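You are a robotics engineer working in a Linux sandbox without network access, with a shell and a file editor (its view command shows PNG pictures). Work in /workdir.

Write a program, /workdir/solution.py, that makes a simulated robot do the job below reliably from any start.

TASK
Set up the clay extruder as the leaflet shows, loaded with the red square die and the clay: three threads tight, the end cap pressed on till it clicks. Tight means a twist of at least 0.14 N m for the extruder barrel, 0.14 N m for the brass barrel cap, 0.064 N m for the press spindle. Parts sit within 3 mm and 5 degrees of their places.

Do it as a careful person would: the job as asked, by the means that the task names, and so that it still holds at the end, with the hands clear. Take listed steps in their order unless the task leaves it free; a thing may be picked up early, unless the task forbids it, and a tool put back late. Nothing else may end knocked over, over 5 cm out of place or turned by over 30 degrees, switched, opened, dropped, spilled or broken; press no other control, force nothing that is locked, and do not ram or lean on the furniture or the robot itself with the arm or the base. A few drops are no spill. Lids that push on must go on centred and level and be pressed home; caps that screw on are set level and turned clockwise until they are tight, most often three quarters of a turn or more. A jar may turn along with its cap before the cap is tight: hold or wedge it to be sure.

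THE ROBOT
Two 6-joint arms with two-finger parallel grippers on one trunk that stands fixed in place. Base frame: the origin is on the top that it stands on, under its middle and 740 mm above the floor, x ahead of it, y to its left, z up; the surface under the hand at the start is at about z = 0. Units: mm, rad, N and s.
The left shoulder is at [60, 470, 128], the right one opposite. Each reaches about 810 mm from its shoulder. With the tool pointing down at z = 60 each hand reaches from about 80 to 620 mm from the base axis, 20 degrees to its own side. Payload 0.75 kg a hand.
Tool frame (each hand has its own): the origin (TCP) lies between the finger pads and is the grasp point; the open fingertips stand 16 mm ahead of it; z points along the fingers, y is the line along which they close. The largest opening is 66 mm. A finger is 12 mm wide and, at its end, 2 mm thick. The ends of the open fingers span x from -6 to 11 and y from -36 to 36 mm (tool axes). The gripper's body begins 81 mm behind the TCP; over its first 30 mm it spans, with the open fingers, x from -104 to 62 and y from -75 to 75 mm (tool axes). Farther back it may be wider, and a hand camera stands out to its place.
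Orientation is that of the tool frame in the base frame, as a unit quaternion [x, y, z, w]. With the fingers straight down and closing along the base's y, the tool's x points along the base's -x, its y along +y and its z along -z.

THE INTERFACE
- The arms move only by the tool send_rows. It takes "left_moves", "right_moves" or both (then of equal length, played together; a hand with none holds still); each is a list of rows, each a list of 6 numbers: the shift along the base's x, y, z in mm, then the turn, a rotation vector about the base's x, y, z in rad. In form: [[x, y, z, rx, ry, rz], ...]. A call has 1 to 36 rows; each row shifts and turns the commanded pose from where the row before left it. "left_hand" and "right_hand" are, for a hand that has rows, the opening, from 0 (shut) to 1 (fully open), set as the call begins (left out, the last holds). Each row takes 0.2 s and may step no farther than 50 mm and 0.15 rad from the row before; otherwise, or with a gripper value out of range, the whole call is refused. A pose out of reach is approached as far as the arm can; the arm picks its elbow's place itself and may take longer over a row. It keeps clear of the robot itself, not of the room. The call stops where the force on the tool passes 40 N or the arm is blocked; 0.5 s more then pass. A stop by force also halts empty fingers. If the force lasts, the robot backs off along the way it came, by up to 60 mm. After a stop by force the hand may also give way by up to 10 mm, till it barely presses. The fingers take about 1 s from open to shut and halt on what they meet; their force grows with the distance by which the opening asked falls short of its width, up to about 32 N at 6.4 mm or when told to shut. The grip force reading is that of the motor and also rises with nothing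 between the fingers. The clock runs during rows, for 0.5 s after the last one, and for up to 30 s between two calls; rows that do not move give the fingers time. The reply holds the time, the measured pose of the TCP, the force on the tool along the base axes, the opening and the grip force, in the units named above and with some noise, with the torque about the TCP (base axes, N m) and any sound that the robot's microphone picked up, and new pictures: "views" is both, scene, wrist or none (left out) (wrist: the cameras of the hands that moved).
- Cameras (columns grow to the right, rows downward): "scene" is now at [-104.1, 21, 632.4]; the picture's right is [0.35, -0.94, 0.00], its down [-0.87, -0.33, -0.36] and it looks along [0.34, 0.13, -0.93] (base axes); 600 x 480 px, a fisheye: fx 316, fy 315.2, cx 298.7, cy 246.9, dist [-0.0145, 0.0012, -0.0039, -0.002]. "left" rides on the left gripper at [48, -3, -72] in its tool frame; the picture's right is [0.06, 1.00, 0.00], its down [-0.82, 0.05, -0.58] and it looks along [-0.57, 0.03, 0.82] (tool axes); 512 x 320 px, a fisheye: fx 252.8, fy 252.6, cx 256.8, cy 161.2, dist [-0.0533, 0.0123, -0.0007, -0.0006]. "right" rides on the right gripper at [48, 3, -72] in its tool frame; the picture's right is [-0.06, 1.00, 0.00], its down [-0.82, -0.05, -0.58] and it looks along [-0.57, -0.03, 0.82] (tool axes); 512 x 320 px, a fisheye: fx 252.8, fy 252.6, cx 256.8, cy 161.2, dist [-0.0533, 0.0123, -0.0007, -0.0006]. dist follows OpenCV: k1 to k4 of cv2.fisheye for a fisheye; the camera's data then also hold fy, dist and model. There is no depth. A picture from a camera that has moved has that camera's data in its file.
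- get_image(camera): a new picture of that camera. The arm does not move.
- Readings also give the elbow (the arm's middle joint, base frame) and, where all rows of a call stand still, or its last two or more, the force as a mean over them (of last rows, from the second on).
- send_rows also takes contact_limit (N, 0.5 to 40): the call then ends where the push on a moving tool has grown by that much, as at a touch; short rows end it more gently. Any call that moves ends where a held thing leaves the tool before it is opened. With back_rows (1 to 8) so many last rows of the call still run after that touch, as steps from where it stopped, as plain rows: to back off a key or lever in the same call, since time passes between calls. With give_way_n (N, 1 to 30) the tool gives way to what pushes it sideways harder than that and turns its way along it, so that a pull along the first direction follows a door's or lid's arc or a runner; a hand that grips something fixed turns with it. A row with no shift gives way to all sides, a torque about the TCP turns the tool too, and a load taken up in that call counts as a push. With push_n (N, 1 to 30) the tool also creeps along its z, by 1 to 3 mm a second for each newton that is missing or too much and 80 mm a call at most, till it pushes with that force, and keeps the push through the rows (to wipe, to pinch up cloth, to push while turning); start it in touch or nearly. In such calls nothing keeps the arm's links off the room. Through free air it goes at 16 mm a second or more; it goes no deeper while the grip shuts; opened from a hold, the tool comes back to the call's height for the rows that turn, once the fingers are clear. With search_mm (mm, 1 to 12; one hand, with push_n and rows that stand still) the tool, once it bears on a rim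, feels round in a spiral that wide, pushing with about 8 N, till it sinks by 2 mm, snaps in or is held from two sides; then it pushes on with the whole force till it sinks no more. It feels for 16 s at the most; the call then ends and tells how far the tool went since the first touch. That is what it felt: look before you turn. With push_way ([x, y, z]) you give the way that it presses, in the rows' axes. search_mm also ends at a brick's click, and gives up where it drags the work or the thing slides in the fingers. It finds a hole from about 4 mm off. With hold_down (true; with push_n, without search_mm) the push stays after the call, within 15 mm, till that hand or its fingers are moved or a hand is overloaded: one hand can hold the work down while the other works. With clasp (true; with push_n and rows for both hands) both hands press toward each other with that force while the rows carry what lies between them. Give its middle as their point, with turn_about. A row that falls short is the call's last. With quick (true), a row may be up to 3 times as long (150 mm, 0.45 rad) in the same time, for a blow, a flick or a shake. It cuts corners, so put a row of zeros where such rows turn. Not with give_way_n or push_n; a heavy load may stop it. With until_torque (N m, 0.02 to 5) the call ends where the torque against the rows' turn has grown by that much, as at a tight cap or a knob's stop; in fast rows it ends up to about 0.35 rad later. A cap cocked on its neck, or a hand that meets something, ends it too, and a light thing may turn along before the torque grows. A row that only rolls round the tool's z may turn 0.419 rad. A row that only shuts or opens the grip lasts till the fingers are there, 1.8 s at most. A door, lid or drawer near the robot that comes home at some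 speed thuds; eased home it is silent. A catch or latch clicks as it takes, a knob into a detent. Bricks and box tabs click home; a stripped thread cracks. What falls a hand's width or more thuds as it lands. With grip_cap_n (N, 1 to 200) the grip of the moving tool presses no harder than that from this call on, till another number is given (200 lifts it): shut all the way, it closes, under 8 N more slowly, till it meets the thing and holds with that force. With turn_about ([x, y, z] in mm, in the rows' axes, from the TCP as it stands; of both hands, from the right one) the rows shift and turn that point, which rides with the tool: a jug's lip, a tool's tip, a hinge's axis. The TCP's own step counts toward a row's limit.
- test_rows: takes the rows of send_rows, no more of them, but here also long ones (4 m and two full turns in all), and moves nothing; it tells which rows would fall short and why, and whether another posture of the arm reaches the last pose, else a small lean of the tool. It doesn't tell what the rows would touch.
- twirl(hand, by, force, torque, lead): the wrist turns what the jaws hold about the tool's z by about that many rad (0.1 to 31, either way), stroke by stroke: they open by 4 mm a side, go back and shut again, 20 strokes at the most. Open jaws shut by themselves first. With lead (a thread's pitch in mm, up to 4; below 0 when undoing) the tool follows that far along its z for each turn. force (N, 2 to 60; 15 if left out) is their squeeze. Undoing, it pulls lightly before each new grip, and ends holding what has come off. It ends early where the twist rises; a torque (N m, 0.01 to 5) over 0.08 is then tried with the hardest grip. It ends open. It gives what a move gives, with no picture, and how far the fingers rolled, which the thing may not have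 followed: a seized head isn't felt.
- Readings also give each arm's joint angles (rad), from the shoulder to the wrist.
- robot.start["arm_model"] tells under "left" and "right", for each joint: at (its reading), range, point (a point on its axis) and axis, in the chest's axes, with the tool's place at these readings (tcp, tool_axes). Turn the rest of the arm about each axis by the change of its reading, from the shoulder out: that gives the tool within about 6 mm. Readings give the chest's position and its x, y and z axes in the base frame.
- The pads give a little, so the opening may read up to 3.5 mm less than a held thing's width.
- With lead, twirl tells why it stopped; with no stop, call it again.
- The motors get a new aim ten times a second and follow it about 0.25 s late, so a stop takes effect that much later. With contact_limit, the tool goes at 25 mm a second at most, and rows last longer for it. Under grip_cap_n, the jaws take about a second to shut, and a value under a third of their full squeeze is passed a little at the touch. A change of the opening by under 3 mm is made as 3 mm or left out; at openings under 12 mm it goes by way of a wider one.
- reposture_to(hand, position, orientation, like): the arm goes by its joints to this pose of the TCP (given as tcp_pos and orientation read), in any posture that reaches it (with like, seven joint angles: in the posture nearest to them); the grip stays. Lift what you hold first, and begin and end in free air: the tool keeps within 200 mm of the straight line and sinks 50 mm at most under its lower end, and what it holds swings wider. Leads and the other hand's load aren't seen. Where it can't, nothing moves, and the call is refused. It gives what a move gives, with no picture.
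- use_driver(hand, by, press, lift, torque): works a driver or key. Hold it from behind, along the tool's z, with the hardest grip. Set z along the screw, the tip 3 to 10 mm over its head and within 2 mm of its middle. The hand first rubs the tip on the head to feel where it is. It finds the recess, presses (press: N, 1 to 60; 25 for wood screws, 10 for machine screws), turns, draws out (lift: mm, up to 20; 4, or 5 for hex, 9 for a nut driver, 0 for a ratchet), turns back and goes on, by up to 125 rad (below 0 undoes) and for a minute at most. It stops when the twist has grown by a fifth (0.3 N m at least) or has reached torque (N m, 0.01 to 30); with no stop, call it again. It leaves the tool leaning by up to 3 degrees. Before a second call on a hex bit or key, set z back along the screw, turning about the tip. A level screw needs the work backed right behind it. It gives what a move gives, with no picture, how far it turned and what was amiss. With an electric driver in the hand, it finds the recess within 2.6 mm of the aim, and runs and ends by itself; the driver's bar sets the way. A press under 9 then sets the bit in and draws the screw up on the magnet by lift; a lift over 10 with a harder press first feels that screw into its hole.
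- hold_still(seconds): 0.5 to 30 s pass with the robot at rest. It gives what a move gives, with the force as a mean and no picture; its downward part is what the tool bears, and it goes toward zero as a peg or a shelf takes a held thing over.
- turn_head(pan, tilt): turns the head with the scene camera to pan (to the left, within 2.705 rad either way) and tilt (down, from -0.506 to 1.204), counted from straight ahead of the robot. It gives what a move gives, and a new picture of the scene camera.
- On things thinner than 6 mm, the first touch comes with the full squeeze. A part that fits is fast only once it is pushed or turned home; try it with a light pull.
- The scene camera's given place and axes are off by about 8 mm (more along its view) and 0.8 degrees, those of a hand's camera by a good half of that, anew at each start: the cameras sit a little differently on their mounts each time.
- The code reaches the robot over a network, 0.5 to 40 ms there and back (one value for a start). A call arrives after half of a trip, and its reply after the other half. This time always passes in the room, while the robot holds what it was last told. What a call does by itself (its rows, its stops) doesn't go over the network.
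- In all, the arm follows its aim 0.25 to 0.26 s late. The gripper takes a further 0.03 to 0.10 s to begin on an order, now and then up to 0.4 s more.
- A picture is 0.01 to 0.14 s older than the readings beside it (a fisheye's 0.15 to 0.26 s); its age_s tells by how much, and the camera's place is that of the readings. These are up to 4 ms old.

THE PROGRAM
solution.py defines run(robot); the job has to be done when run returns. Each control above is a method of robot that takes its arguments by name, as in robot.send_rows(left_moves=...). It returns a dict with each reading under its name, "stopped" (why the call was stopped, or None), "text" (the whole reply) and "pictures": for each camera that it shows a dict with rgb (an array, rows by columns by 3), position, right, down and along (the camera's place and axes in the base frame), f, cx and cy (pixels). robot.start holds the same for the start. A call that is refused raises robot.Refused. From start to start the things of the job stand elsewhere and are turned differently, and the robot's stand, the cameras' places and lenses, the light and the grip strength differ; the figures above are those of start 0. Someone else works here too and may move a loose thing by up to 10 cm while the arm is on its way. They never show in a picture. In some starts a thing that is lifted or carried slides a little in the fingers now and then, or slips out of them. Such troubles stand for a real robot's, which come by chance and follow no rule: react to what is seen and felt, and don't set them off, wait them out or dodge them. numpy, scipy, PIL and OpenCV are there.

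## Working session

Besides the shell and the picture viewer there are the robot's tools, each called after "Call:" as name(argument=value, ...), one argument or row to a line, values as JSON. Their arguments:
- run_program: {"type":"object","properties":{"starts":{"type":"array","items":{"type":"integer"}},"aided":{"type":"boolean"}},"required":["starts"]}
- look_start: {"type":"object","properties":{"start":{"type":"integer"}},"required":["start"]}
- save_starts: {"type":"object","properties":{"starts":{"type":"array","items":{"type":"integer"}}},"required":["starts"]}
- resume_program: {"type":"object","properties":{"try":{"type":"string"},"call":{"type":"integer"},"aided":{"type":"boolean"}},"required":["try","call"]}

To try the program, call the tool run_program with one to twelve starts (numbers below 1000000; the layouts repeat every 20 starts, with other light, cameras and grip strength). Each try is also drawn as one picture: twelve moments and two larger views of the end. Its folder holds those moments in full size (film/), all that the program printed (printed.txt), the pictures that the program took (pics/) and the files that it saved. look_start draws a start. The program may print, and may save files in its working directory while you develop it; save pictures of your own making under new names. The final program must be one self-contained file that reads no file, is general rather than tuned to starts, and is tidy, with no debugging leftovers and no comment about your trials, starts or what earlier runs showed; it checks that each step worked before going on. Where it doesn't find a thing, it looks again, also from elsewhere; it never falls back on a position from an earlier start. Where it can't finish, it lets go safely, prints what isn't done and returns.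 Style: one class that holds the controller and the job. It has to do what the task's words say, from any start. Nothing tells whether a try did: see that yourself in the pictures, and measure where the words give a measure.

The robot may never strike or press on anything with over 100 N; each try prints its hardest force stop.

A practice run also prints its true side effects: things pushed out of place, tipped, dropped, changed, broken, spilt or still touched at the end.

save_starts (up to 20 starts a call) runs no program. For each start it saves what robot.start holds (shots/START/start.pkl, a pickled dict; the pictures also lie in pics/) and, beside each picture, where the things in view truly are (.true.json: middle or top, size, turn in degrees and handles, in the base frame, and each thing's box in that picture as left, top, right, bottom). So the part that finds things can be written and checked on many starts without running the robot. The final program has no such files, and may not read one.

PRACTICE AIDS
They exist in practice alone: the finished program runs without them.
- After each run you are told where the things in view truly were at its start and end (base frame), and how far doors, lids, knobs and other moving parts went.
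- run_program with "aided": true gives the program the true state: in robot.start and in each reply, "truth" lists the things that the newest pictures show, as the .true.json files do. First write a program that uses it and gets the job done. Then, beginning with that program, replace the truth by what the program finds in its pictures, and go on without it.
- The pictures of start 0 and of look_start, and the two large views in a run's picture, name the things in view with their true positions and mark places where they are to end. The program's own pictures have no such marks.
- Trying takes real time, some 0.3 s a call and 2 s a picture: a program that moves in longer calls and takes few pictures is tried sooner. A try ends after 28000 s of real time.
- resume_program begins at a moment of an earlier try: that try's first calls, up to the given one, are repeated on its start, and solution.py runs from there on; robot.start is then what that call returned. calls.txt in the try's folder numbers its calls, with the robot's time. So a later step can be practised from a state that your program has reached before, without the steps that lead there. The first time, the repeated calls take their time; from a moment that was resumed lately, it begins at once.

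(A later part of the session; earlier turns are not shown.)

View /workdir/work/ends59.png

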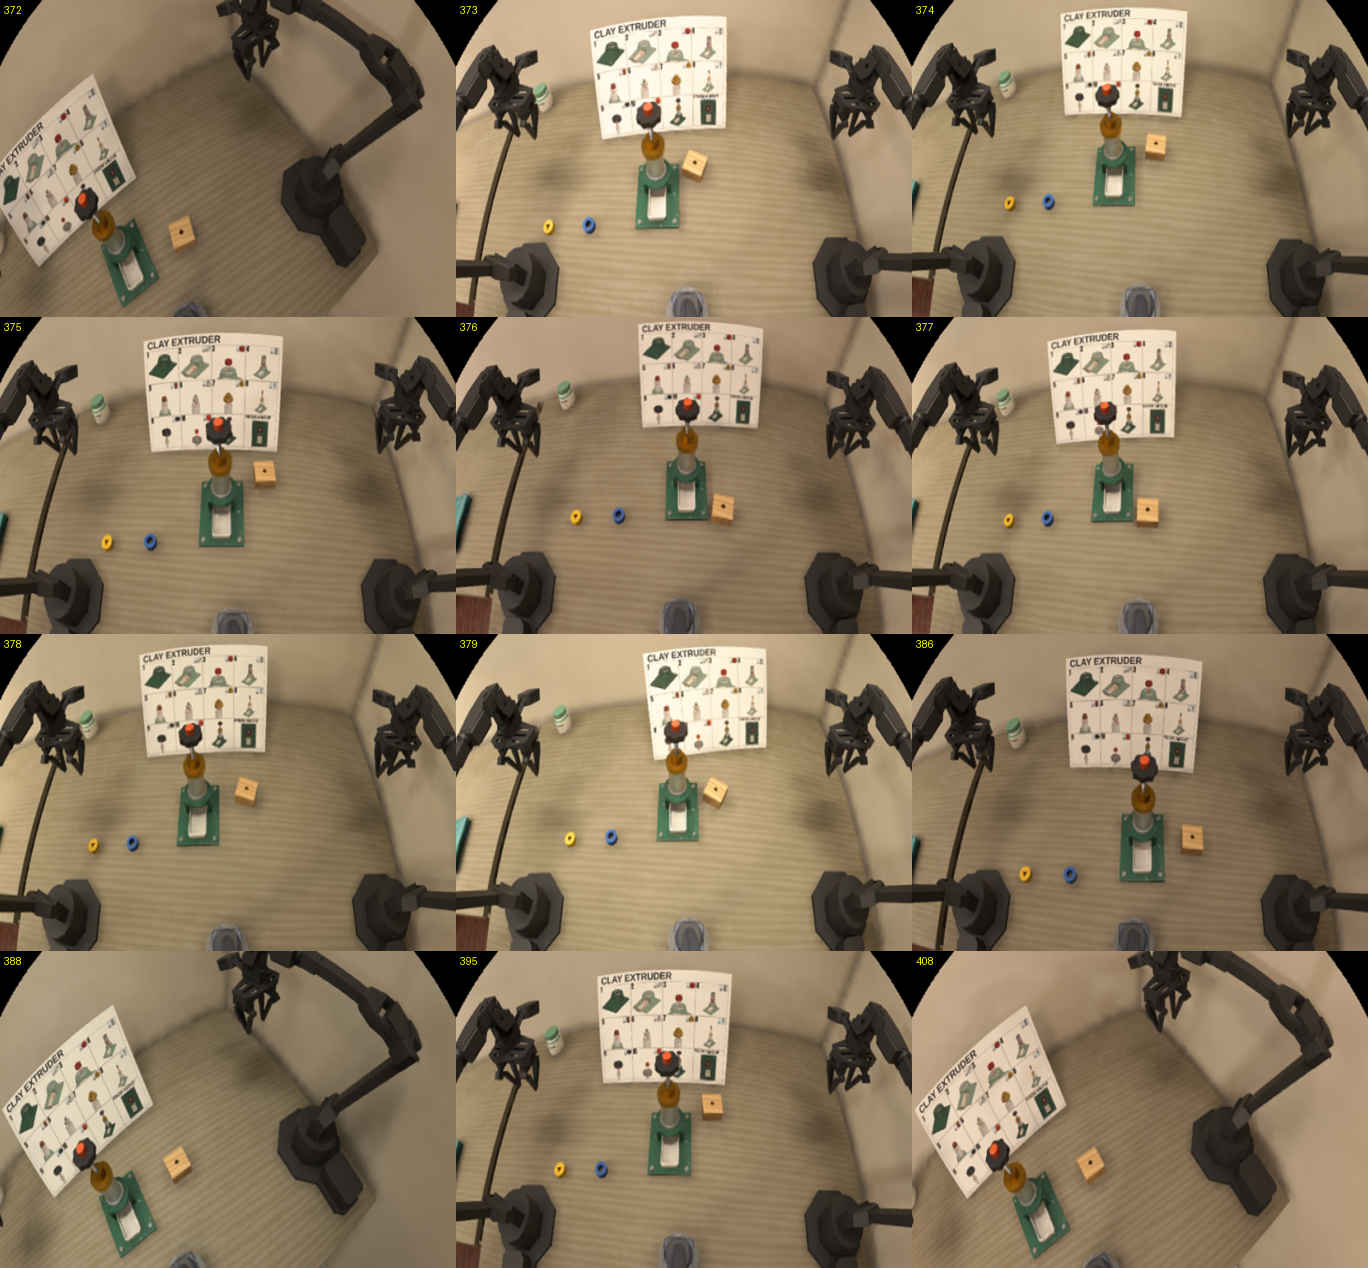

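View /workdir/runs/059_start388/film.png

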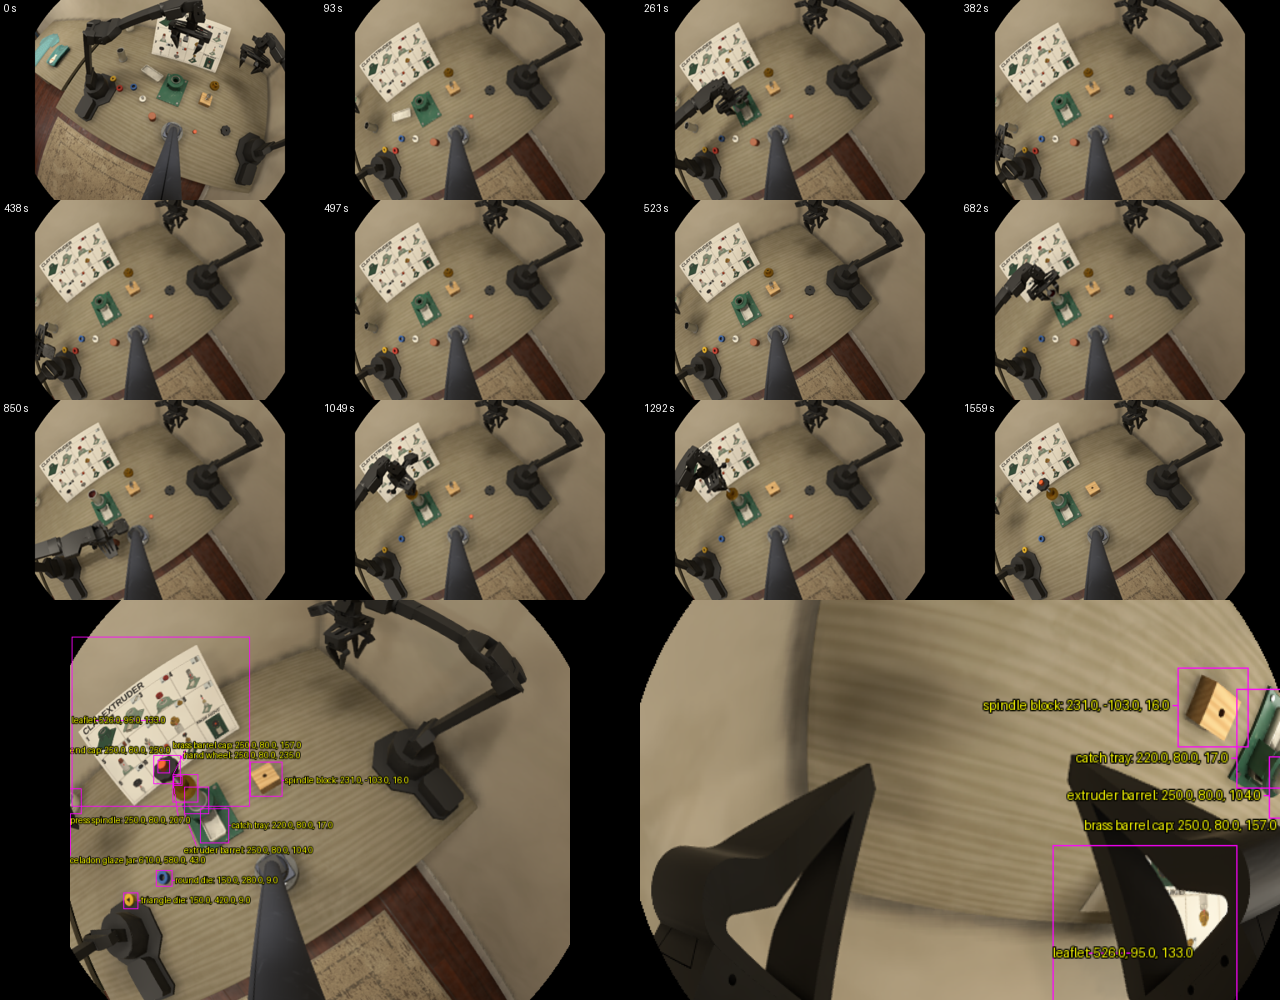

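```bash
cd /workdir && sed -n 1182,1236p solution.py; sed -n 1268,1300p solution.py; sed -n 1563,1629p solution.py; ls runs/059_start388/pics | grep png | head -90 | tr '\n' ' '; grep -n "get_image" runs/059_start388/calls.txt | head -70 | awk '{printf "%s@%s ", $1,$2}'
```

```text
    def viewpoints(self, arm, points, distances, floor):
        """Postures well above a height from which the hand's camera sees most of some points, best first."""
        target, back = np.mean(points, 0), inv(self.stand)
        azimuths = np.arctan2(*(target - arm.shoulder)[1::-1]) + span(1.6, 0.4)
        options = lattice(azimuths, (0, 0.25, 0.5, 0.75), distances)
        cameras = pose(target, pointing(options[:, 0], options[:, 1]) @ arm.mount[:3, :3] @ about(0, 0.2))
        cameras = cameras @ pose(np.outer(-options[:, 2], UP))
        joints = self.postures(arm, cameras @ inv(arm.mount))
        cost = awkwardness(joints) + options[:, 2] / 100
        obstacles = self.obstacles(arm) + [(TABLE, standing(z=floor))]
        cost[self.clearance(arm, joints, FULL_OPENING, obstacles) < 40] = np.inf
        seen = np.isfinite(cost) * [np.mean(~hidden(self.stack(), apply(back, points), eye))
                                    for eye in apply(back, cameras[:, :3, 3])]
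        cost[seen < 0.7 * seen.max()] = np.inf
        return joints[np.argsort(cost)[:np.isfinite(cost).sum()]]

    def look_round(self, arm, points, distances, count, floor=70):
        """Yields pictures of some points from postures that differ as much as can be."""
        self.park(self.other(arm))
        options, used = self.viewpoints(arm, points, distances, floor), []
        for _ in range(min(count, len(options))):
            novelty = np.min([norm(options - old, axis=1) for old in used], 0) if used else 0
            used.append(options[np.argmax(novelty - np.linspace(0, 0.5, len(options)))])
            try:
                self.travel(arm, used[-1])
            except RuntimeError:
                continue
            if self.opening(arm) < FULL_OPENING - 3:
                self.set_fingers(arm, FULL_OPENING)
            yield self.hand_view(arm)

    def calibrate(self, arm):
        """Learns how the hand's camera sits and, from the stand, the errors of the arm's readings."""
        self.fit_mount(arm)
        seen = 0
        for view in self.look_round(arm, apply(self.stand, [(-90, 0, 10), (60, 0, 60)]), (210, 250, 290), 8):
            seen += self.sight_stand(view, (9, 7, 5, 3, 2, 2))
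            if seen == 4:
                arm.calibrated = True
                return
        raise RuntimeError(f'the {arm.name} hand does not see the stand')

    def measure(self, view, name, doubt):
        """Corrects a thing's place by a hand's picture. Tells whether it was seen there."""
        thing, others = KINDS[name], self.things(skip=(name,))
        result = self.register(view, thing.solids, self.places[name], doubt, (4, 3, 2, 2), others)
        if result.found > 0.4 and name in ('die', 'wheel', 'spindle') and upright(result.pose):
            folds = WHEEL_LOBES if name == 'wheel' and self.mounted(name) else thing.folds
            turned = self.turned_right(view, thing, result, folds)
            result = self.register(view, thing.solids, turned, doubt, (3, 2, 2), others)
        if result.found > 0.5:
            self.learn(view, result)
            self.places[name] = result.pose
        return result.found > 0.5

    def distrust(self, name, where):
        """What speaks against a thing's pose: that it was taken to be so before, and was not."""
        return 0.15 * sum(other == name and alike(old, where) for other, old in self.refuted)

    def seek(self, view, name):
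        """Where a thing is on the table by its colour and its edges, or None. It may lie if it has been upset."""
        best, least = None, 0.75
        for thing in variants(name, name in self.upset):
            for peak in colour_peaks(view, thing, partial(self.possible, name, thing), 4):
                result = self.register(view, thing.solids, peak, on_table(name, peak, 4), (4, 3, 2, 2))
                colour = colour_score(view, result.frame, thing)
                score = result.found + 0.6 * colour - self.distrust(name, result.pose)
                if colour > 0.2 and score > least:
                    best, least = result.pose, score
        return best

    def note(self, view, names):
        """Notes the places of those of the things that a picture shows. Gives the names of the others.

        What is known is masked, but a part that has been upset is also sought on the stand and on the block.
        """
        bare = view.mask
        for name in list(names):
            known = [*names, 'stand', 'block'] if name in self.upset else names
            view.mask, view.flows = bare.copy(), {}
            self.cover(view, self.things(skip=known) + [(self.stack()[len(STAND):], self.stand)])
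            where = self.seek(view, name)
            if where is not None and room(self.things(skip=[*known, 'spindle']), where[:3, 3] + 4 * UP) > 0:
                self.put(name, where)
                names = [other for other in names if other != name]
        return names

    def recognise(self, view, name, middle):
    def hover(self, arm, tool, highest, lowest):
        """Goes over a tool pose, as high between two heights as the arm reaches."""
        stops = self.postures(arm, np.array([backed(tool, height) for height in np.linspace(highest, lowest, 6)]))
        gaps = self.clearance(arm, stops, self.opening(arm), self.obstacles(arm), self.load(arm))
        fine = within_range(stops) & (gaps > min(gaps[-1], 10) - 1)
        self.travel(arm, stops[fine.argmax() if fine.any() else -1])

    def examine(self, arm, name, doubt):
        """Measures by the hand's camera where a part is."""
        view, mounted = self.hand_view(arm), self.mounted(name)
        subject = 'block' if name == 'spindle' and self.spindle_in_block else name
        self.sight_stand(view)
        doubt = on_extruder(name) if mounted else on_table(subject, self.places[subject], doubt)
        if not self.measure(view, subject, doubt):
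            if not mounted:
                self.forget(subject)
            raise RuntimeError(f'the {name} is not where it was')
        if not mounted:
            self.put(subject, self.places[subject])
        if subject == name:
            return
        found = self.find_lean(view, name, LEANS_IN_BLOCK, IN_BLOCK)
        if not self.measure(view, name, IN_BLOCK) and found < 0.45:
            if name in self.upset:
                self.spindle_in_block = False
                self.forget(name)
            self.upset.add(name)
            raise RuntimeError('the spindle is not seen in its block')

    def close_on(self, arm, name, width):
        self.set_fingers(arm, 0, grip_cap_n=STEPS[name].force)
        if not -5 < self.opening(arm) - width < 3:
            raise RuntimeError(f'the fingers did not close on the {name}')

    def take(self, name, to_fit):
        """Grips a part, choosing the grasp anew as the part is measured ever better. Gives the arm."""
        plan = self.choose(name, self.arms, to_fit)
        arm = plan.arm
        try:
            for height, doubt in ((55 if plan.lean is None else 5, 8), (0, 3)):
                self.set_fingers(arm, FULL_OPENING if height else plan.opening)
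                self.hover(arm, self.places[name] @ plan.grasp, plan.over + height, plan.over)
                self.examine(arm, name, doubt)
                plan = self.choose(name, [arm], to_fit)
            tool = self.places[name] @ plan.grasp
            self.set_fingers(arm, plan.opening)
            if norm(row_between(tool, self.tool(arm))[3:]) > 0.15:
                self.hover(arm, tool, plan.over, plan.over)
            self.settle(arm, backed(tool, plan.over), tolerance=1.2)
            self.glide(arm, self.line(arm, backed(tool, 1.5), 6))
            self.settle(arm, tool, tolerance=1.2 if plan.lean is None else 2)
            self.close_on(arm, name, plan.width)
        except RuntimeError:
            arm.shunned.append(plan.posture)
            raise
        uncentred = untwist(inv(self.tool(arm)) @ tool) * (1, 0, 1, 0, 1, 1)
        arm.held, arm.grip, arm.width, arm.lean = name, twist(uncentred) @ inv(plan.grasp), plan.width, plan.lean
        del self.places[name]
        self.upset -= {name} if plan.lean is None else set()
        self.spindle_in_block &= name != 'spindle'
        return arm

    def pick(self, name, to_fit):
        arm = self.take(name, to_fit)
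        self.rise(arm, 45 if name == 'spindle' else 25, 6)
        return arm

000_left.png 000_right.png 000_scene.png 010_scene.png 011_scene.png 012_scene.png 013_scene.png 014_scene.png 015_scene.png 017_left.png 019_left.png 022_left.png 024_left.png 027_left.png 030_left.png 033_left.png 035_right.png 037_right.png 040_right.png 044_right.png 047_right.png 050_right.png 052_right.png 058_left.png 063_left.png 072_left.png 075_left.png 077_left.png 081_left.png 095_left.png 098_left.png 103_left.png 107_left.png 122_left.png 124_left.png 129_left.png 133_left.png 149_left.png 152_left.png 157_left.png 161_left.png 177_left.png 182_left.png 186_left.png 202_left.png 209_left.png 215_scene.png 216_scene.png 217_scene.png 218_scene.png 219_scene.png 220_scene.png 222_left.png 232_left.png 238_scene.png 239_scene.png 240_scene.png 241_scene.png 242_scene.png 243_scene.png 245_left.png 254_left.png 262_left.png 269_scene.png 270_scene.png 271_scene.png 272_scene.png 273_scene.png 274_scene.png 276_left.png 284_left.png 291_scene.png 292_scene.png 293_scene.png 294_scene.png 295_scene.png 296_scene.png 298_left.png 305_left.png 311_scene.png 312_scene.png 313_scene.png 314_scene.png 315_scene.png 316_scene.png 318_left.png 326_left.png 333_left.png 341_left.png 343_left.png 10:10@12.6 12:12@21.4 14:14@23.6 188:188@301.4 190:190@307.7 192:192@309.9 210:210@350.7 212:212@355.8 214:214@357.9 239:239@406.5 241:241@411.6 243:243@413.8 259:259@462.8 261:261@467.8 263:263@470.0 278:278@516.0 280:280@520.9 282:282@523.0 
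```

```bash
cd /workdir/runs/059_start388/pics && python3 - <<'E'
from PIL import Image, ImageDraw
names=['202','209','222','232','245','254','262','276','284','298','305','318','326','333','341']
M=Image.new('RGB',(512*3,320*5))
for i,n in enumerate(names):
    im=Image.open(n+'_left.png').convert('RGB'); ImageDraw.Draw(im).text((4,4),n,fill=(255,255,0))
    M.paste(im,((i%3)*512,(i//3)*320))
M.save('/workdir/work/m388.png')
E
sed -n 1104,1181p /workdir/solution.py; sed -n 1342,1372p /workdir/solution.py;  sed -n 1387,1426p /workdir/solution.py
```

```text
    def bare_view(self, arm):
        self.send(arm, [STILL], views='wrist')
        return make_view(self.reply['pictures'][arm.name])

    def hand_view(self, arm):
        """A picture by the hand's camera, with the fingers masked."""
        view = self.bare_view(arm)
        joints = self.posture(arm)
        keep = np.r_[np.ones(9), np.full(6, np.exp(-norm(joints - arm.seen_from) / 0.6))]
        arm.state, arm.seen_from = keep * arm.state, joints
        arm.cov = np.outer(keep, keep) * arm.cov + np.diag((1.01 - keep ** 2) * np.r_[np.zeros(9), LOCAL_ERROR] ** 2)
        view.eye, view.camera = arm, lambda state: self.tool(arm, joints, state) @ arm.mount
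        view.mask |= finger_mask(view, arm.mount, self.opening(arm))
        return view

    def head_view(self, pan):
        """A picture by the head's camera, with the robot's own body masked."""
        self.reply = self.robot.turn_head(pan=pan, tilt=1.2)
        view = make_view(self.robot.get_image(camera='scene')['pictures']['scene'])
        view.eye, view.camera = self.head, lambda state: view.given @ twist(state)
        back = inv(view.camera(self.head.state))
        for arm in self.arms:
            middles, radii = self.balls(arm, self.posture(arm), self.opening(arm))
            middles = apply(back, middles[0])
            sizes = view.focal[0] * (radii + 8) / norm(middles, axis=1)
            for pixel, size in zip(project(view, middles), sizes):
                cv2.circle(view.mask, (int(pixel[0]), int(pixel[1])), int(size), 1, -1)
            view.mask |= silhouette(view, back @ standing(*arm.shoulder[:2]), [tube(108, 0, 60)])
        view.mask |= silhouette(view, back, [tube(52, 0, 80)])
        return view

    @staticmethod
    def cover(view, things):
        """Masks things that are known."""
        for solids, where in things:
            view.mask |= silhouette(view, inv(view.camera(view.eye.state)) @ where, solids)

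    def register(self, view, solids, where, doubt, reaches, others=()):
        """Fits solids at about a pose, and the camera's own state with them. The doubt is that of the pose."""
        size, back = len(view.eye.state), inv(view.camera(view.eye.state))
        level = standing(*where[:3, 3], yaw_of(where))
        tip = inv(level) @ where

        def place(state):
            return inv(view.camera(state[:size])) @ level @ twist(state[size:]) @ tip

        cov = np.diag(np.r_[np.zeros(size), doubt] ** 2)
        cov[:size, :size] = view.eye.cov
        near = [(some, back @ at) for some, at in others if norm((at - where)[:2, 3]) < 220]
        result = fit(view, solids, place, np.r_[view.eye.state, np.zeros(6)], cov, reaches, near)
        result.pose, result.frame = level @ twist(result.state[size:]) @ tip, place(result.state)
        return result

    @staticmethod
    def learn(view, result):
        """Keeps what a good fit tells about the camera."""
        size = len(view.eye.state)
        view.eye.state, view.eye.cov = result.state[:size], result.cov[:size, :size]

    def fit_mount(self, arm):
        """Finds how the hand's camera sits, from the fingers' edges at three openings."""
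        state, cov = np.zeros(6), np.diag([3, 3, 5, 0.005, 0.005, 0.005]) ** 2
        for opening in (40, 20, FULL_OPENING):
            self.set_fingers(arm, opening)
            view = self.bare_view(arm)
            result = fit(view, finger_edges(self.opening(arm)), lambda some: inv(nominal_mount(arm.side) @ twist(some)),
                         state, cov, (7, 4, 3, 2))
            if result.found > 0.6:
                state, cov = result.state, result.cov
        arm.mount = nominal_mount(arm.side) @ twist(state)

    def sight_stand(self, view, reaches=(5, 3, 2, 2)):
        """Corrects the camera's state by the extruder as it stands. Tells whether that was seen."""
        result = self.register(view, self.stack(), self.stand, EXACT, reaches, self.things(skip=('stand',)))
        if result.found > 0.45:
            self.learn(view, result)
        return result.found > 0.45

    def put(self, name, where):
        """Notes a loose thing's place; the spindle goes with its block till it is drawn out."""
        if perched(name, where):
            where = raised(where, np.clip(self.sunk(name, where), -2, 2))
        elif upright(where):
            where = grounded(where)
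        self.places[name] = where
        self.first_places.setdefault(name, self.places[name])
        if name == 'block' and self.spindle_in_block:
            self.places['spindle'] = raised(self.places[name], SPINDLE_IN_BLOCK)

    def suppose_in_block(self):
        """Notes the lost spindle as being back in its block, which is looked at before it is gripped."""
        self.spindle_in_block = True
        if 'block' in self.places:
            self.put('block', self.places['block'])

    def forget(self, name):
        """Drops the place of a thing that was not seen there, unless it is fast on the extruder.

        Now and then a spindle that is found nowhere else is taken to be in its block after all.
        """
        if name not in self.fastened and self.wound.get(name, 0) < 0.9 * TURN:
            self.wound.pop(name, None)
            self.upset.add(name)
            self.refuted.append((name, self.places.pop(name)))
            if name == 'spindle' and sum(other == name for other, _ in self.refuted) % 4 == 0:
                self.suppose_in_block()
        if name == 'block' and self.spindle_in_block:
            del self.places['spindle']

    def survey(self):
        """Finds the stand and the loose things with the head's camera. What is hidden now keeps its place."""
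        names = self.loose()
        for pan in (0.0, 0.6, -0.6):
            view = self.head_view(pan)
            if not pan:
                self.overviews[1:] = [view]
            if self.stand is None:
                self.leaflet = self.find_leaflet(view)
                found = self.seek(view, 'stand')
                self.stand = None if found is None else grounded(found)
            if self.stand is not None:
                self.sight_stand(view, (3, 2, 2))
                names = self.note(view, names)
            if not self.missing():
                break
        if self.stand is None:
            raise RuntimeError('the stand is not seen')

    def loose(self):
        """The things that should be on the table by themselves."""
        others = ['stand', *self.fitted] + ['spindle'] * self.spindle_in_block
        return [name for name in KINDS if name not in others and not self.mounted(name)]

    def missing(self):
        return [name for name in self.loose() if name not in self.places]

    def search(self):
        """Looks for missing things with the hands' cameras: where they were, behind the extruder, and all over."""
        before = [self.first_places[name][:3, 3] for name in self.missing() if name in self.first_places]
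        behind = self.stand[:3, 3] * (1 + 110 / norm(self.stand[:3, 3]))
        for target in [*before, behind, *lattice((400, 220, 60), (150, -150, 330, -330), [0])]:
            for arm in sorted(self.arms, key=lambda some: -some.side * target[1])[:1 + (target is behind)]:
                if any(name not in self.fitted and name not in self.places for name in ORDER):
                    for view in self.look_round(arm, [target], (260, 300), 1):
                        self.sight_stand(view)
                        self.note(view, self.missing())

    # -------- choosing grasps
```

View /workdir/work/m388.png

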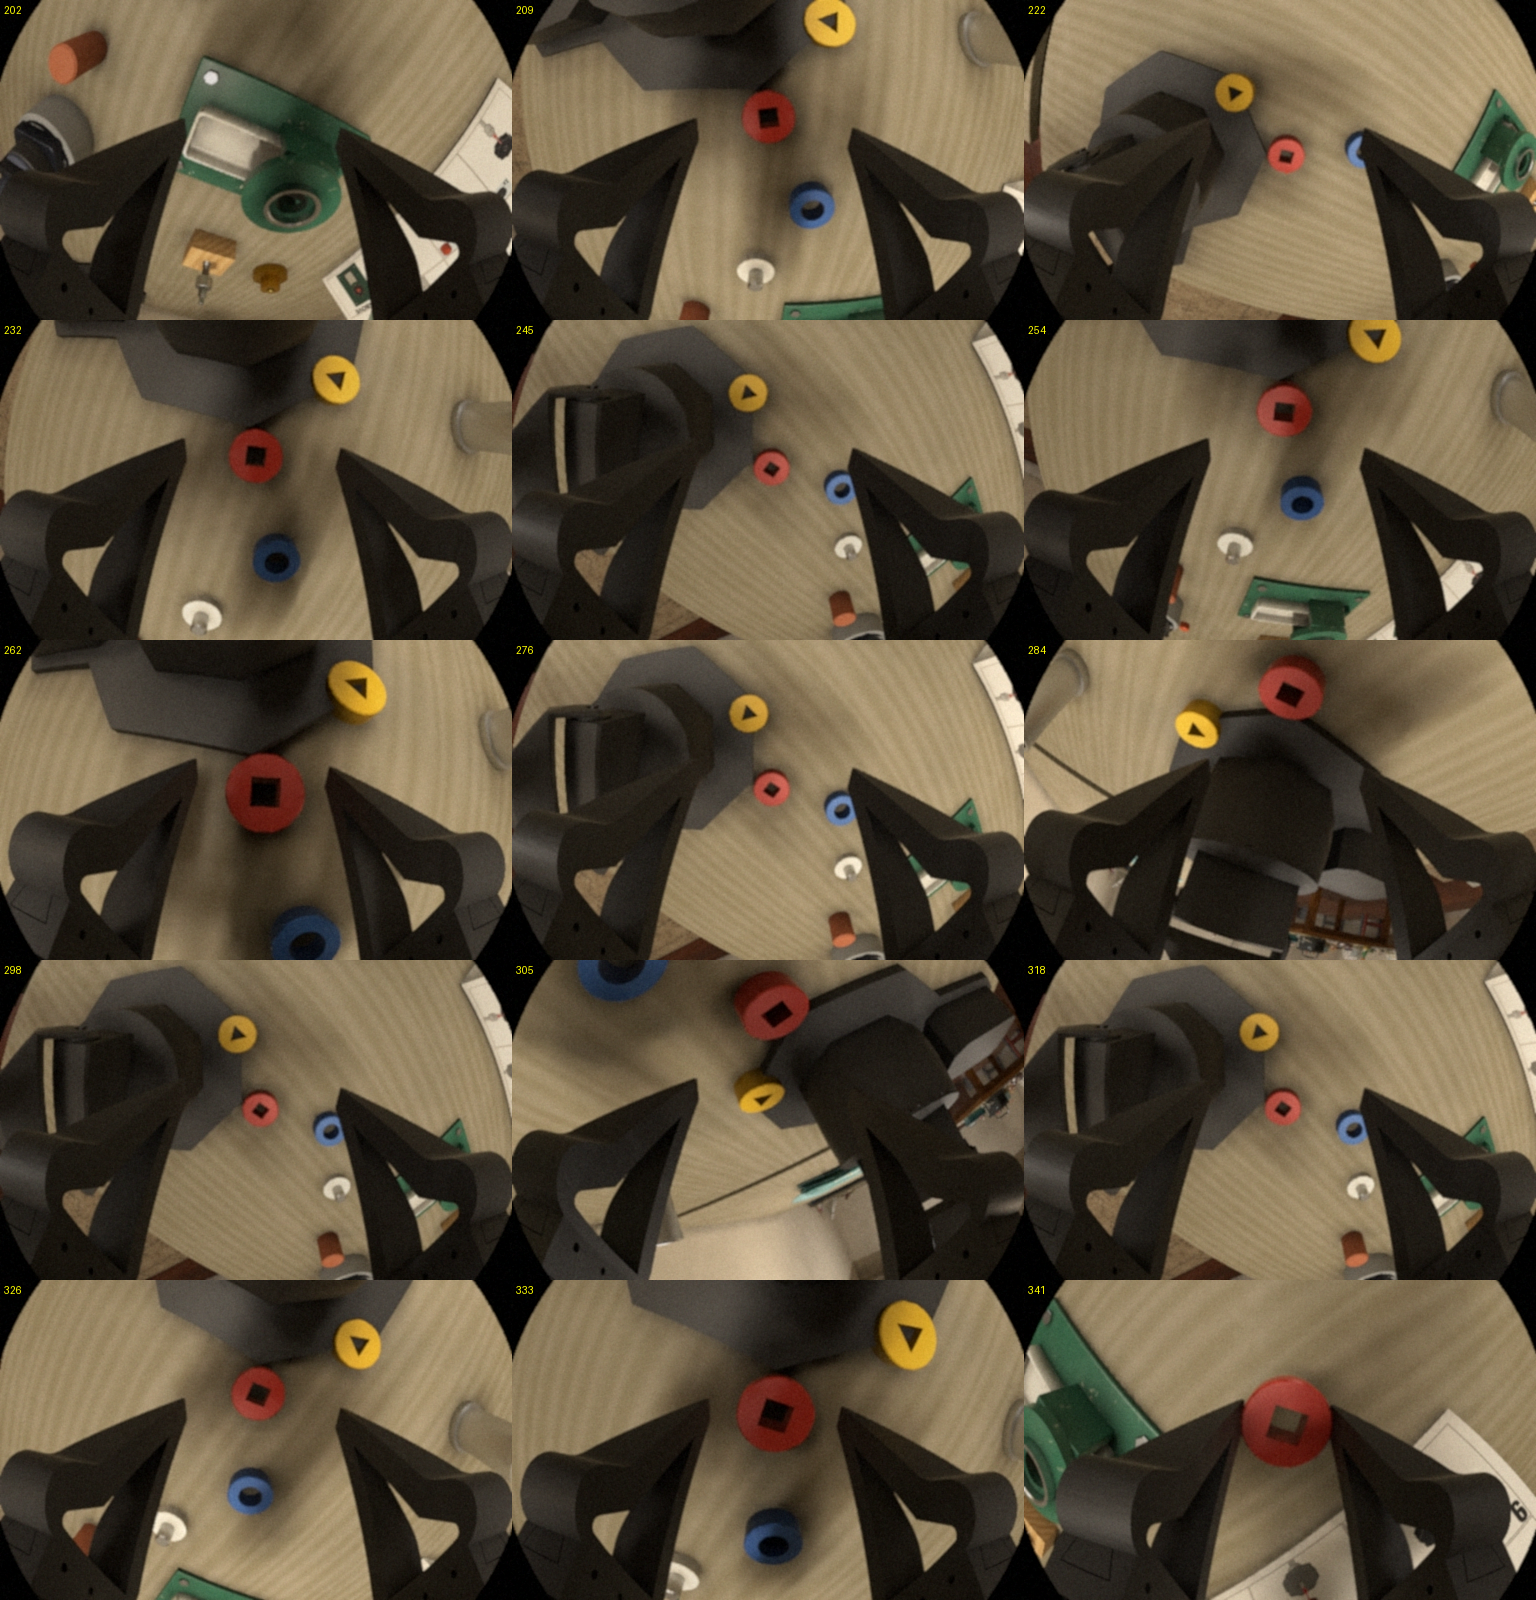

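```bash
cd /workdir && sed -n 446,690p solution.py; sed -n 1248,1257p solution.py; cat runs/059_start388/pics/209_left.json; cat work/off.py | head -40
```

```text
def headroom(name):
    """How far over its grasp the hand clears a part."""
    return KINDS[name].height - STEPS[name].tips + 10

# ---------------------------------------------------------------- pictures

def make_view(picture):
    """A picture as brightness, red and blue in logarithms, with its lens and a mask of what is of no use."""
    logs = np.log(cv2.GaussianBlur(picture['rgb'].astype(np.float32), (0, 0), 0.7) + 20)
    height, width = logs.shape[:2]
    rows, columns = np.mgrid[:height, :width]
    mask = np.hypot(columns - width / 2, rows - height / 2) > picture['f']
    mask[:3] = mask[-3:] = mask[:, :3] = mask[:, -3:] = True
    left, _, right = np.linalg.svd(np.c_[picture['right'], picture['down'], picture['along']])
    return Record(tones=np.dstack([logs.mean(2), logs[..., 0] - logs[..., 1], logs[..., 2] - logs[..., 1]]),
                  focal=np.array([picture['f'], picture['fy']]), middle=np.array([picture['cx'], picture['cy']]),
                  bend=picture['dist'], mask=mask.astype(np.uint8), given=pose(picture['position'], left @ right),
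                  flows={}, table=None)


def project(view, points):
    """Pixels of points that are given in the fisheye's own axes."""
    radius = np.hypot(points[..., 0], points[..., 1]) + 1e-9
    angle = np.minimum(np.arctan2(radius, points[..., 2]), 1.5)
    scale = angle * np.polyval(np.r_[view.bend[::-1], 1], angle ** 2) / radius
    return view.middle + view.focal * points[..., :2] * scale[..., None]


def read_at(image, pixels, outside=0):
    """The image's values at a table (rows by columns by 2) of pixels."""
    return cv2.remap(image, pixels.astype(np.float32), None, cv2.INTER_LINEAR, borderValue=outside)


def silhouette(view, frame, solids):
    """The pixels that the solids cover; frame is their pose in the camera's axes."""
    image = np.zeros_like(view.mask)
    for solid in solids:
        points = apply(frame, outline([solid], inv(frame)[:3, 3], 4)[0])
        if (points[:, 2] > 0).sum() > 2:
            pixels = project(view, points[points[:, 2] > 0])
            cv2.fillConvexPoly(image, cv2.convexHull(pixels.round().astype(np.int32)), 1)
    return image


def grown(image, pixels):
    return cv2.dilate(image, cv2.getStructuringElement(cv2.MORPH_ELLIPSE, (2 * pixels + 1,) * 2))


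def changed(before, after):
    """The pixels near which a picture shows something that an earlier one from about the same place did not."""
    near = np.ones((5, 5), np.uint8)
    beyond = after - np.clip(after, cv2.erode(before, near), cv2.dilate(before, near))
    return grown((cv2.GaussianBlur(norm(beyond, axis=2), (0, 0), 1.5) > 0.03).astype(np.uint8), 4)


def table_tones(view):
    """What the bare table would look like at each pixel, with its light and shade."""
    if view.table is None:
        pixels = project(view, apply(inv(view.camera(view.eye.state)), TABLE_POINTS))[None]
        usual = np.median(read_at(view.tones, pixels)[read_at(view.mask, pixels, 1) == 0], 0)
        apart = view.tones - usual
        bare = ((norm(apart[..., 1:], axis=2) < 0.05) & (view.mask == 0)).astype(np.float32)
        shade, weight = (cv2.GaussianBlur(image, (0, 0), 25) for image in (bare * apart[..., 0], bare))
        view.table = usual + (shade / (weight + 0.02))[..., None] * (1, 0, 0)
    return view.table


def likeness(view, thing):
    """How well each pixel has the thing's colour, from 0 to 1."""
    apart = (((view.tones - table_tones(view) - thing.colour) / thing.spread) ** 2).sum(2)
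    return ((view.mask == 0) / (1 + (apart / 4.5) ** 3)).astype(np.float32)


def colour_score(view, frame, thing):
    """The share of the thing's colour inside its patch, less that around the thing."""
    like, free = likeness(view, thing), view.mask == 0
    patch = silhouette(view, frame, thing.patch) > 0
    whole = silhouette(view, frame, thing.solids)
    around = (grown(whole, 5) > grown(whole, 1)) & free
    if (patch & free).sum() < max(10, 0.3 * patch.sum()) or not around.any():
        return 0.0
    return like[patch & free].mean() - like[around].mean()


def edges_of(view, frame, solids, step, blockers=()):
    """The visible edge points of solids: their places, pixels, normals in the picture and weights.

    Solids that are given as a pair of arrays are ready points and directions.
    Blockers are pairs of solids and their pose in the camera's axes.
    """
    if isinstance(solids, tuple):
        points, ways = solids
        keep = np.ones(len(points), bool)
    else:
        points, ways = outline(solids, inv(frame)[:3, 3], step)
        keep = ~hidden(solids, points, inv(frame)[:3, 3])
    for others, where in blockers:
        keep &= ~hidden(others, apply(inv(where) @ frame, points), inv(where)[:3, 3])
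    pixels = project(view, apply(frame, points))
    along = (project(view, apply(frame, points + 0.1 * ways)) - pixels) * 10 * step
    length = norm(along, axis=1) + 1e-9
    keep &= read_at(view.mask, pixels[None], 1)[0] == 0
    normals = np.c_[-along[:, 1], along[:, 0]] / length[:, None]
    return points[keep], pixels[keep], normals[keep], np.minimum(length[keep] / 4, 1)


def flow(view, blur):
    """The blurred field of edge directions, as doubled angles."""
    if blur not in view.flows:
        dx, dy = (cv2.Sobel(view.tones, cv2.CV_32F, *order) / 8 for order in ((1, 0), (0, 1)))
        xx, xy, yy = (dx * dx).sum(2), (dx * dy).sum(2), (dy * dy).sum(2)
        strength = np.sqrt(xx + yy) + 1e-6
        gain = (view.mask == 0) / strength / (strength + 0.04)
        view.flows[blur] = cv2.GaussianBlur(np.dstack([(xx - yy) * gain, 2 * xy * gain]), (0, 0), blur)
    return view.flows[blur]


def shift_scores(view, frame, solids, shifts, blur, blockers=()):
    """How well the solids' edges lie on the picture's, for each shift along their own axes."""
    points, _, normals, weights = edges_of(view, frame, solids, 4, blockers)
    if len(points) < 5:
        return np.zeros(len(shifts))
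    doubled = np.c_[normals[:, 0] ** 2 - normals[:, 1] ** 2, 2 * normals.prod(1)] * weights[:, None] / weights.sum()
    return np.concatenate([
        np.einsum('spk,pk->s', read_at(flow(view, blur), project(view, apply(frame, points + some[:, None]))), doubled)
        for some in np.array_split(shifts, 1 + len(shifts) // 500)])


def best_shift(view, solids, place, mean, cov, blur, blockers):
    """Shifts the solids, as far as the covariance allows, onto the picture's edges. Gives the score and the state."""
    frame, moves = place(mean), slopes(place, mean)[:3]
    eye, spread = inv(frame)[:3, 3], moves @ cov @ moves.T
    step = 1.2 * blur * max(norm(eye), 60) / view.focal[0]
    axes = np.linalg.svd(eye[None])[2]
    reaches = 3 * np.sqrt(np.diag(axes @ spread @ axes.T))
    shifts = lattice(span(reaches[0], 2.5 * step), span(reaches[1], step), span(reaches[2], step)) @ axes
    unlikely = np.einsum('si,ij,sj->s', shifts, np.linalg.inv(spread + step ** 2 / 4 * np.eye(3)), shifts)
    shifts, unlikely = shifts[unlikely < 10], unlikely[unlikely < 10]
    scores = shift_scores(view, frame, solids, shifts, blur, blockers) * (1 - 0.015 * unlikely)
    shift = np.linalg.solve(spread + step ** 2 / 12 * np.eye(3), shifts[scores.argmax()])
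    return scores.max(), mean + cov @ moves.T @ shift


def nearest_edges(view, pixels, normals, reach):
    """For each pixel the offset along its normal to the likeliest edge, and that edge's strength."""
    offsets = np.arange(-reach - 1.5, reach + 1.6, 0.5)
    line = pixels[:, None] + offsets[:, None] * normals[:, None]
    aside = 1.5 * np.c_[normals[:, 1], -normals[:, 0]][:, None]
    profile = sum(cv2.remap(view.tones, (line + side * aside).astype(np.float32), None, cv2.INTER_CUBIC,
                            borderMode=cv2.BORDER_REPLICATE) for side in (-1, 0, 1)) / 3
    slope = norm(profile[:, 4:] - profile[:, :-4], axis=2) / 2
    before, here, after, offsets = slope[:, :-2], slope[:, 1:-1], slope[:, 2:], offsets[3:-3]
    merit = ((here >= before) & (here > after) & (read_at(view.mask, line[:, 3:-3], 1) == 0)) * np.minimum(here, 0.08)
    merit = merit * np.exp(-0.5 * (offsets / (0.6 * reach)) ** 2)
    best = np.arange(len(pixels)), merit.argmax(1)
    fraction = 0.25 * (before - after)[best] / np.minimum((before - 2 * here + after)[best], -1e-9)
    found = merit[best] > 0
    return np.where(found, offsets[best[1]] + fraction, 0), np.where(found, here[best], 0)


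def slopes(place, state):
    """The twist of the pose place(state) per unit of each number of the state."""
    back = inv(place(state))
    steps = np.array([back @ place(state + step) - np.eye(4) for step in 1e-5 * np.eye(len(state))]) / 1e-5
    return np.vstack([steps[:, :3, 3].T, steps[:, 2, 1], steps[:, 0, 2], steps[:, 1, 0]])


def refine(view, solids, place, mean, cov, state, reaches, blockers):
    """Draws the solids' edges to the nearest of the picture's, which are sought within each reach (pixels) in turn."""
    prior = np.linalg.inv(cov)
    for reach in reaches:
        frame = place(state)
        points, pixels, normals, weights = edges_of(view, frame, solids, 2, blockers)
        if weights.sum() < 4:
            return Record(state=mean, cov=cov, found=0.0, merit=0.0)
        offsets, strength = nearest_edges(view, pixels, normals, reach)
        rates = np.stack([((project(view, apply(frame @ twist(step), points)) - pixels) * normals).sum(1) / 1e-5
                          for step in 1e-5 * np.eye(6)], 1) @ slopes(place, state)
        trust = weights * np.clip((strength - 0.012) / 0.04, 0, 1) * min(2, 120 / weights.sum())
        step = np.zeros(len(state))
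        for _ in range(4):
            pull = rates.T * trust / (1 + ((rates @ step - offsets) / (0.25 * reach)) ** 2) ** 1.5
            step = np.linalg.solve(pull @ rates + prior, pull @ offsets - prior @ (state - mean))
        state = state + step
    miss = rates @ step - offsets
    match = np.minimum(strength / 0.05, 1) * np.exp(-2 * miss ** 2)
    telling = weights * np.sqrt((rates @ np.linalg.inv(rates.T * weights @ rates + prior) * rates).sum(1))
    return Record(state=state, cov=np.linalg.inv(pull @ rates + prior),
                  found=np.average((abs(miss) < 1) & (strength > 0.02), weights=weights),
                  merit=np.average(match, weights=telling) - 0.002 * (state - mean) @ prior @ (state - mean))


def fit(view, solids, place, mean, cov, reaches, blockers=()):
    """Fits the solids' edges to the picture. place(state) is their pose in the camera's axes.

    The state has a Gaussian prior. A coarse search, over shifts and the most doubtful turn, gives the starts.
    The result holds the new state, its covariance, the share of edges found and a merit to compare fits by.
    """
    turns = slopes(place, mean)[3:]
    sizes, axes = np.linalg.eigh(turns @ cov @ turns.T)
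    lever = cov @ turns.T @ axes[:, -1] / sizes[-1]
    angles = span(1.6 * np.sqrt(sizes[-1]), 0.045)
    rest = cov - np.outer(lever, lever) * max(sizes[-1] - 0.025 ** 2, 0)
    starts = sorted((best_shift(view, solids, place, mean + angle * lever, rest, reaches[0] / 3, blockers)
                     for angle in angles), key=lambda start: -start[0])
    results = [refine(view, solids, place, mean, cov, state, reaches, blockers) for _, state in starts[:3]]
    return max(results, key=lambda result: result.merit)


def colour_peaks(view, thing, possible, count):
    """Poses on the table where the thing's footprint best covers its colour; possible tells where it may be."""
    cell = 2.5
    xs, ys = np.arange(-150, 620, cell), np.arange(-580, 580, cell)
    ground = np.dstack([*np.meshgrid(xs, ys), np.full((len(ys), len(xs)), thing.level)])
    chart = read_at(likeness(view, thing), project(view, apply(inv(view.camera(view.eye.state)), ground)))
    size = norm(apply(thing.rest, outline(thing.patch, UP, 4)[0])[:, :2], axis=1).max()
    cells = np.dstack(np.meshgrid(span(size + 12, cell), span(size + 12, cell), [thing.level]))
    scores = []
    for yaw in thing.yaws:
        gap = distance(thing.patch, apply(inv(standing(yaw=yaw) @ thing.rest), cells))
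        inside, around = gap < 0.01, (gap > 4) & (gap < 11)
        scores.append(cv2.filter2D(chart, -1, inside / inside.sum() - 0.8 * around / around.sum()))
    best, which = np.max(scores, 0) * possible(ground), np.argmax(scores, 0)
    peaks = []
    while len(peaks) < count and best.max() > 0.12:
        row, column = np.unravel_index(best.argmax(), best.shape)
        peaks += [standing(xs[column], ys[row], 0, thing.yaws[which[row, column]] + flip) @ thing.rest
                  for flip in thing.flips]
        cv2.circle(best, (int(column), int(row)), int(max(size, 20) / cell), 0, -1)
    return peaks


# ---------------------------------------------------------------- the arms

UPPER_ARM, FOREARM, HAND = 306.0, 300.0, 200.0
LINK_TO_TOOL = about(1, TURN / 4)
DOWN = about(1, np.pi)
JOINT_RANGE = np.array([[-2.9, 0.2, -2.7, -1.3, 0.35, -2.9], [2.9, 2.2, -0.36, 1.3, 2.1, 2.9]])
FULL_OPENING = 66.0
PINCH = np.array([2.5, 0.0, 10.0])
STIFFNESS = np.array([43, 265, 227, 10.4, 37, 10.4])
STILL = [0.0] * 6
WRIST_HOP = np.array([0, 0, 0, 0.007, 0.007, 0])
    def turned_right(view, thing, result, folds):
        """The fitted pose, turned so that the thing's hole, lobes or hexagon lie on the picture's edges."""
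        yaws, shifts = span(np.pi / folds, 0.04), lattice(span(0.4, 0.4), span(0.4, 0.4), [0])
        frames = result.frame @ pose(turn=about(2, yaws))
        scores = sum(np.array([shift_scores(view, frame, [solid], shifts, 0.8, [(thing.solids, frame)]).max()
                               for frame in frames]) for solid in thing.solids if solid.kind != 'tube')
        return result.pose @ standing(yaw=yaws[scores.argmax()])

    # -------- finding things

{"position": [111.8, 377.6, 179.3], "right": [0.9941, 0.1028, 0.035], "down": [0.0857, -0.9408, 0.3279], "along": [0.0667, -0.323, -0.944], "f": 252.8, "cx": 256.8, "cy": 161.2, "fy": 252.6, "dist": [-0.0533, 0.0123, -0.0007, -0.0006], "model": "fisheye", "age_s": 0.225}import sys,pickle,json,time
from job import *
np.set_printoptions(precision=1,suppress=True,linewidth=220)
TN={'tray':'catch tray','block':'spindle block','cap':'brass barrel cap','wheel':'hand wheel','barrel':'extruder barrel','clay':'terracotta clay roll','die':'square die','spindle':'press spindle'}
TR=json.load(open('/workdir/work/truth.json'))
def make(s):
    st=pickle.load(open(f'/workdir/shots/{s}/start.pkl','rb'))
    j=ExtruderJob(Record(start=st,Refused=KeyError)); T=TR[str(s)]
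    c=T['round die']['centre']; j.stand=standing(c[0]+100,c[1]-200)
    for n in KINDS:
        t=T.get(TN.get(n,n))
        if t: j.places[n]=standing(t['centre'][0],t['centre'][1],6*(n=='spindle'),np.radians(t['yaw']+90*(n=='tray')))
    t=T.get('leaflet')
    if t: j.leaflet=standing(t['centre'][0],t['centre'][1],0,np.radians(t['yaw']+90))
    for a in j.arms:
        j.reply=dict(j.reply); P=pose((300,400*a.side,240),pointing(-.3*a.side,0))
        j.reply[a.name+'_tcp_pos']=P[:3,3]; j.reply[a.name+'_orientation']=Rotation.from_matrix(P[:3,:3]).as_quat()
    return j
def at(folder,label):
    j=at0(folder,label); j.dropped=j.dropped if isinstance(j.dropped,set) else set(j.upset); return j
def at0(folder,label):
    j=make(int(folder.split('start')[1])%20); j.__dict__.update(pickle.load(open(f'/workdir/runs/{folder}/ck_{label}.pkl','rb'))[1]); return j
```

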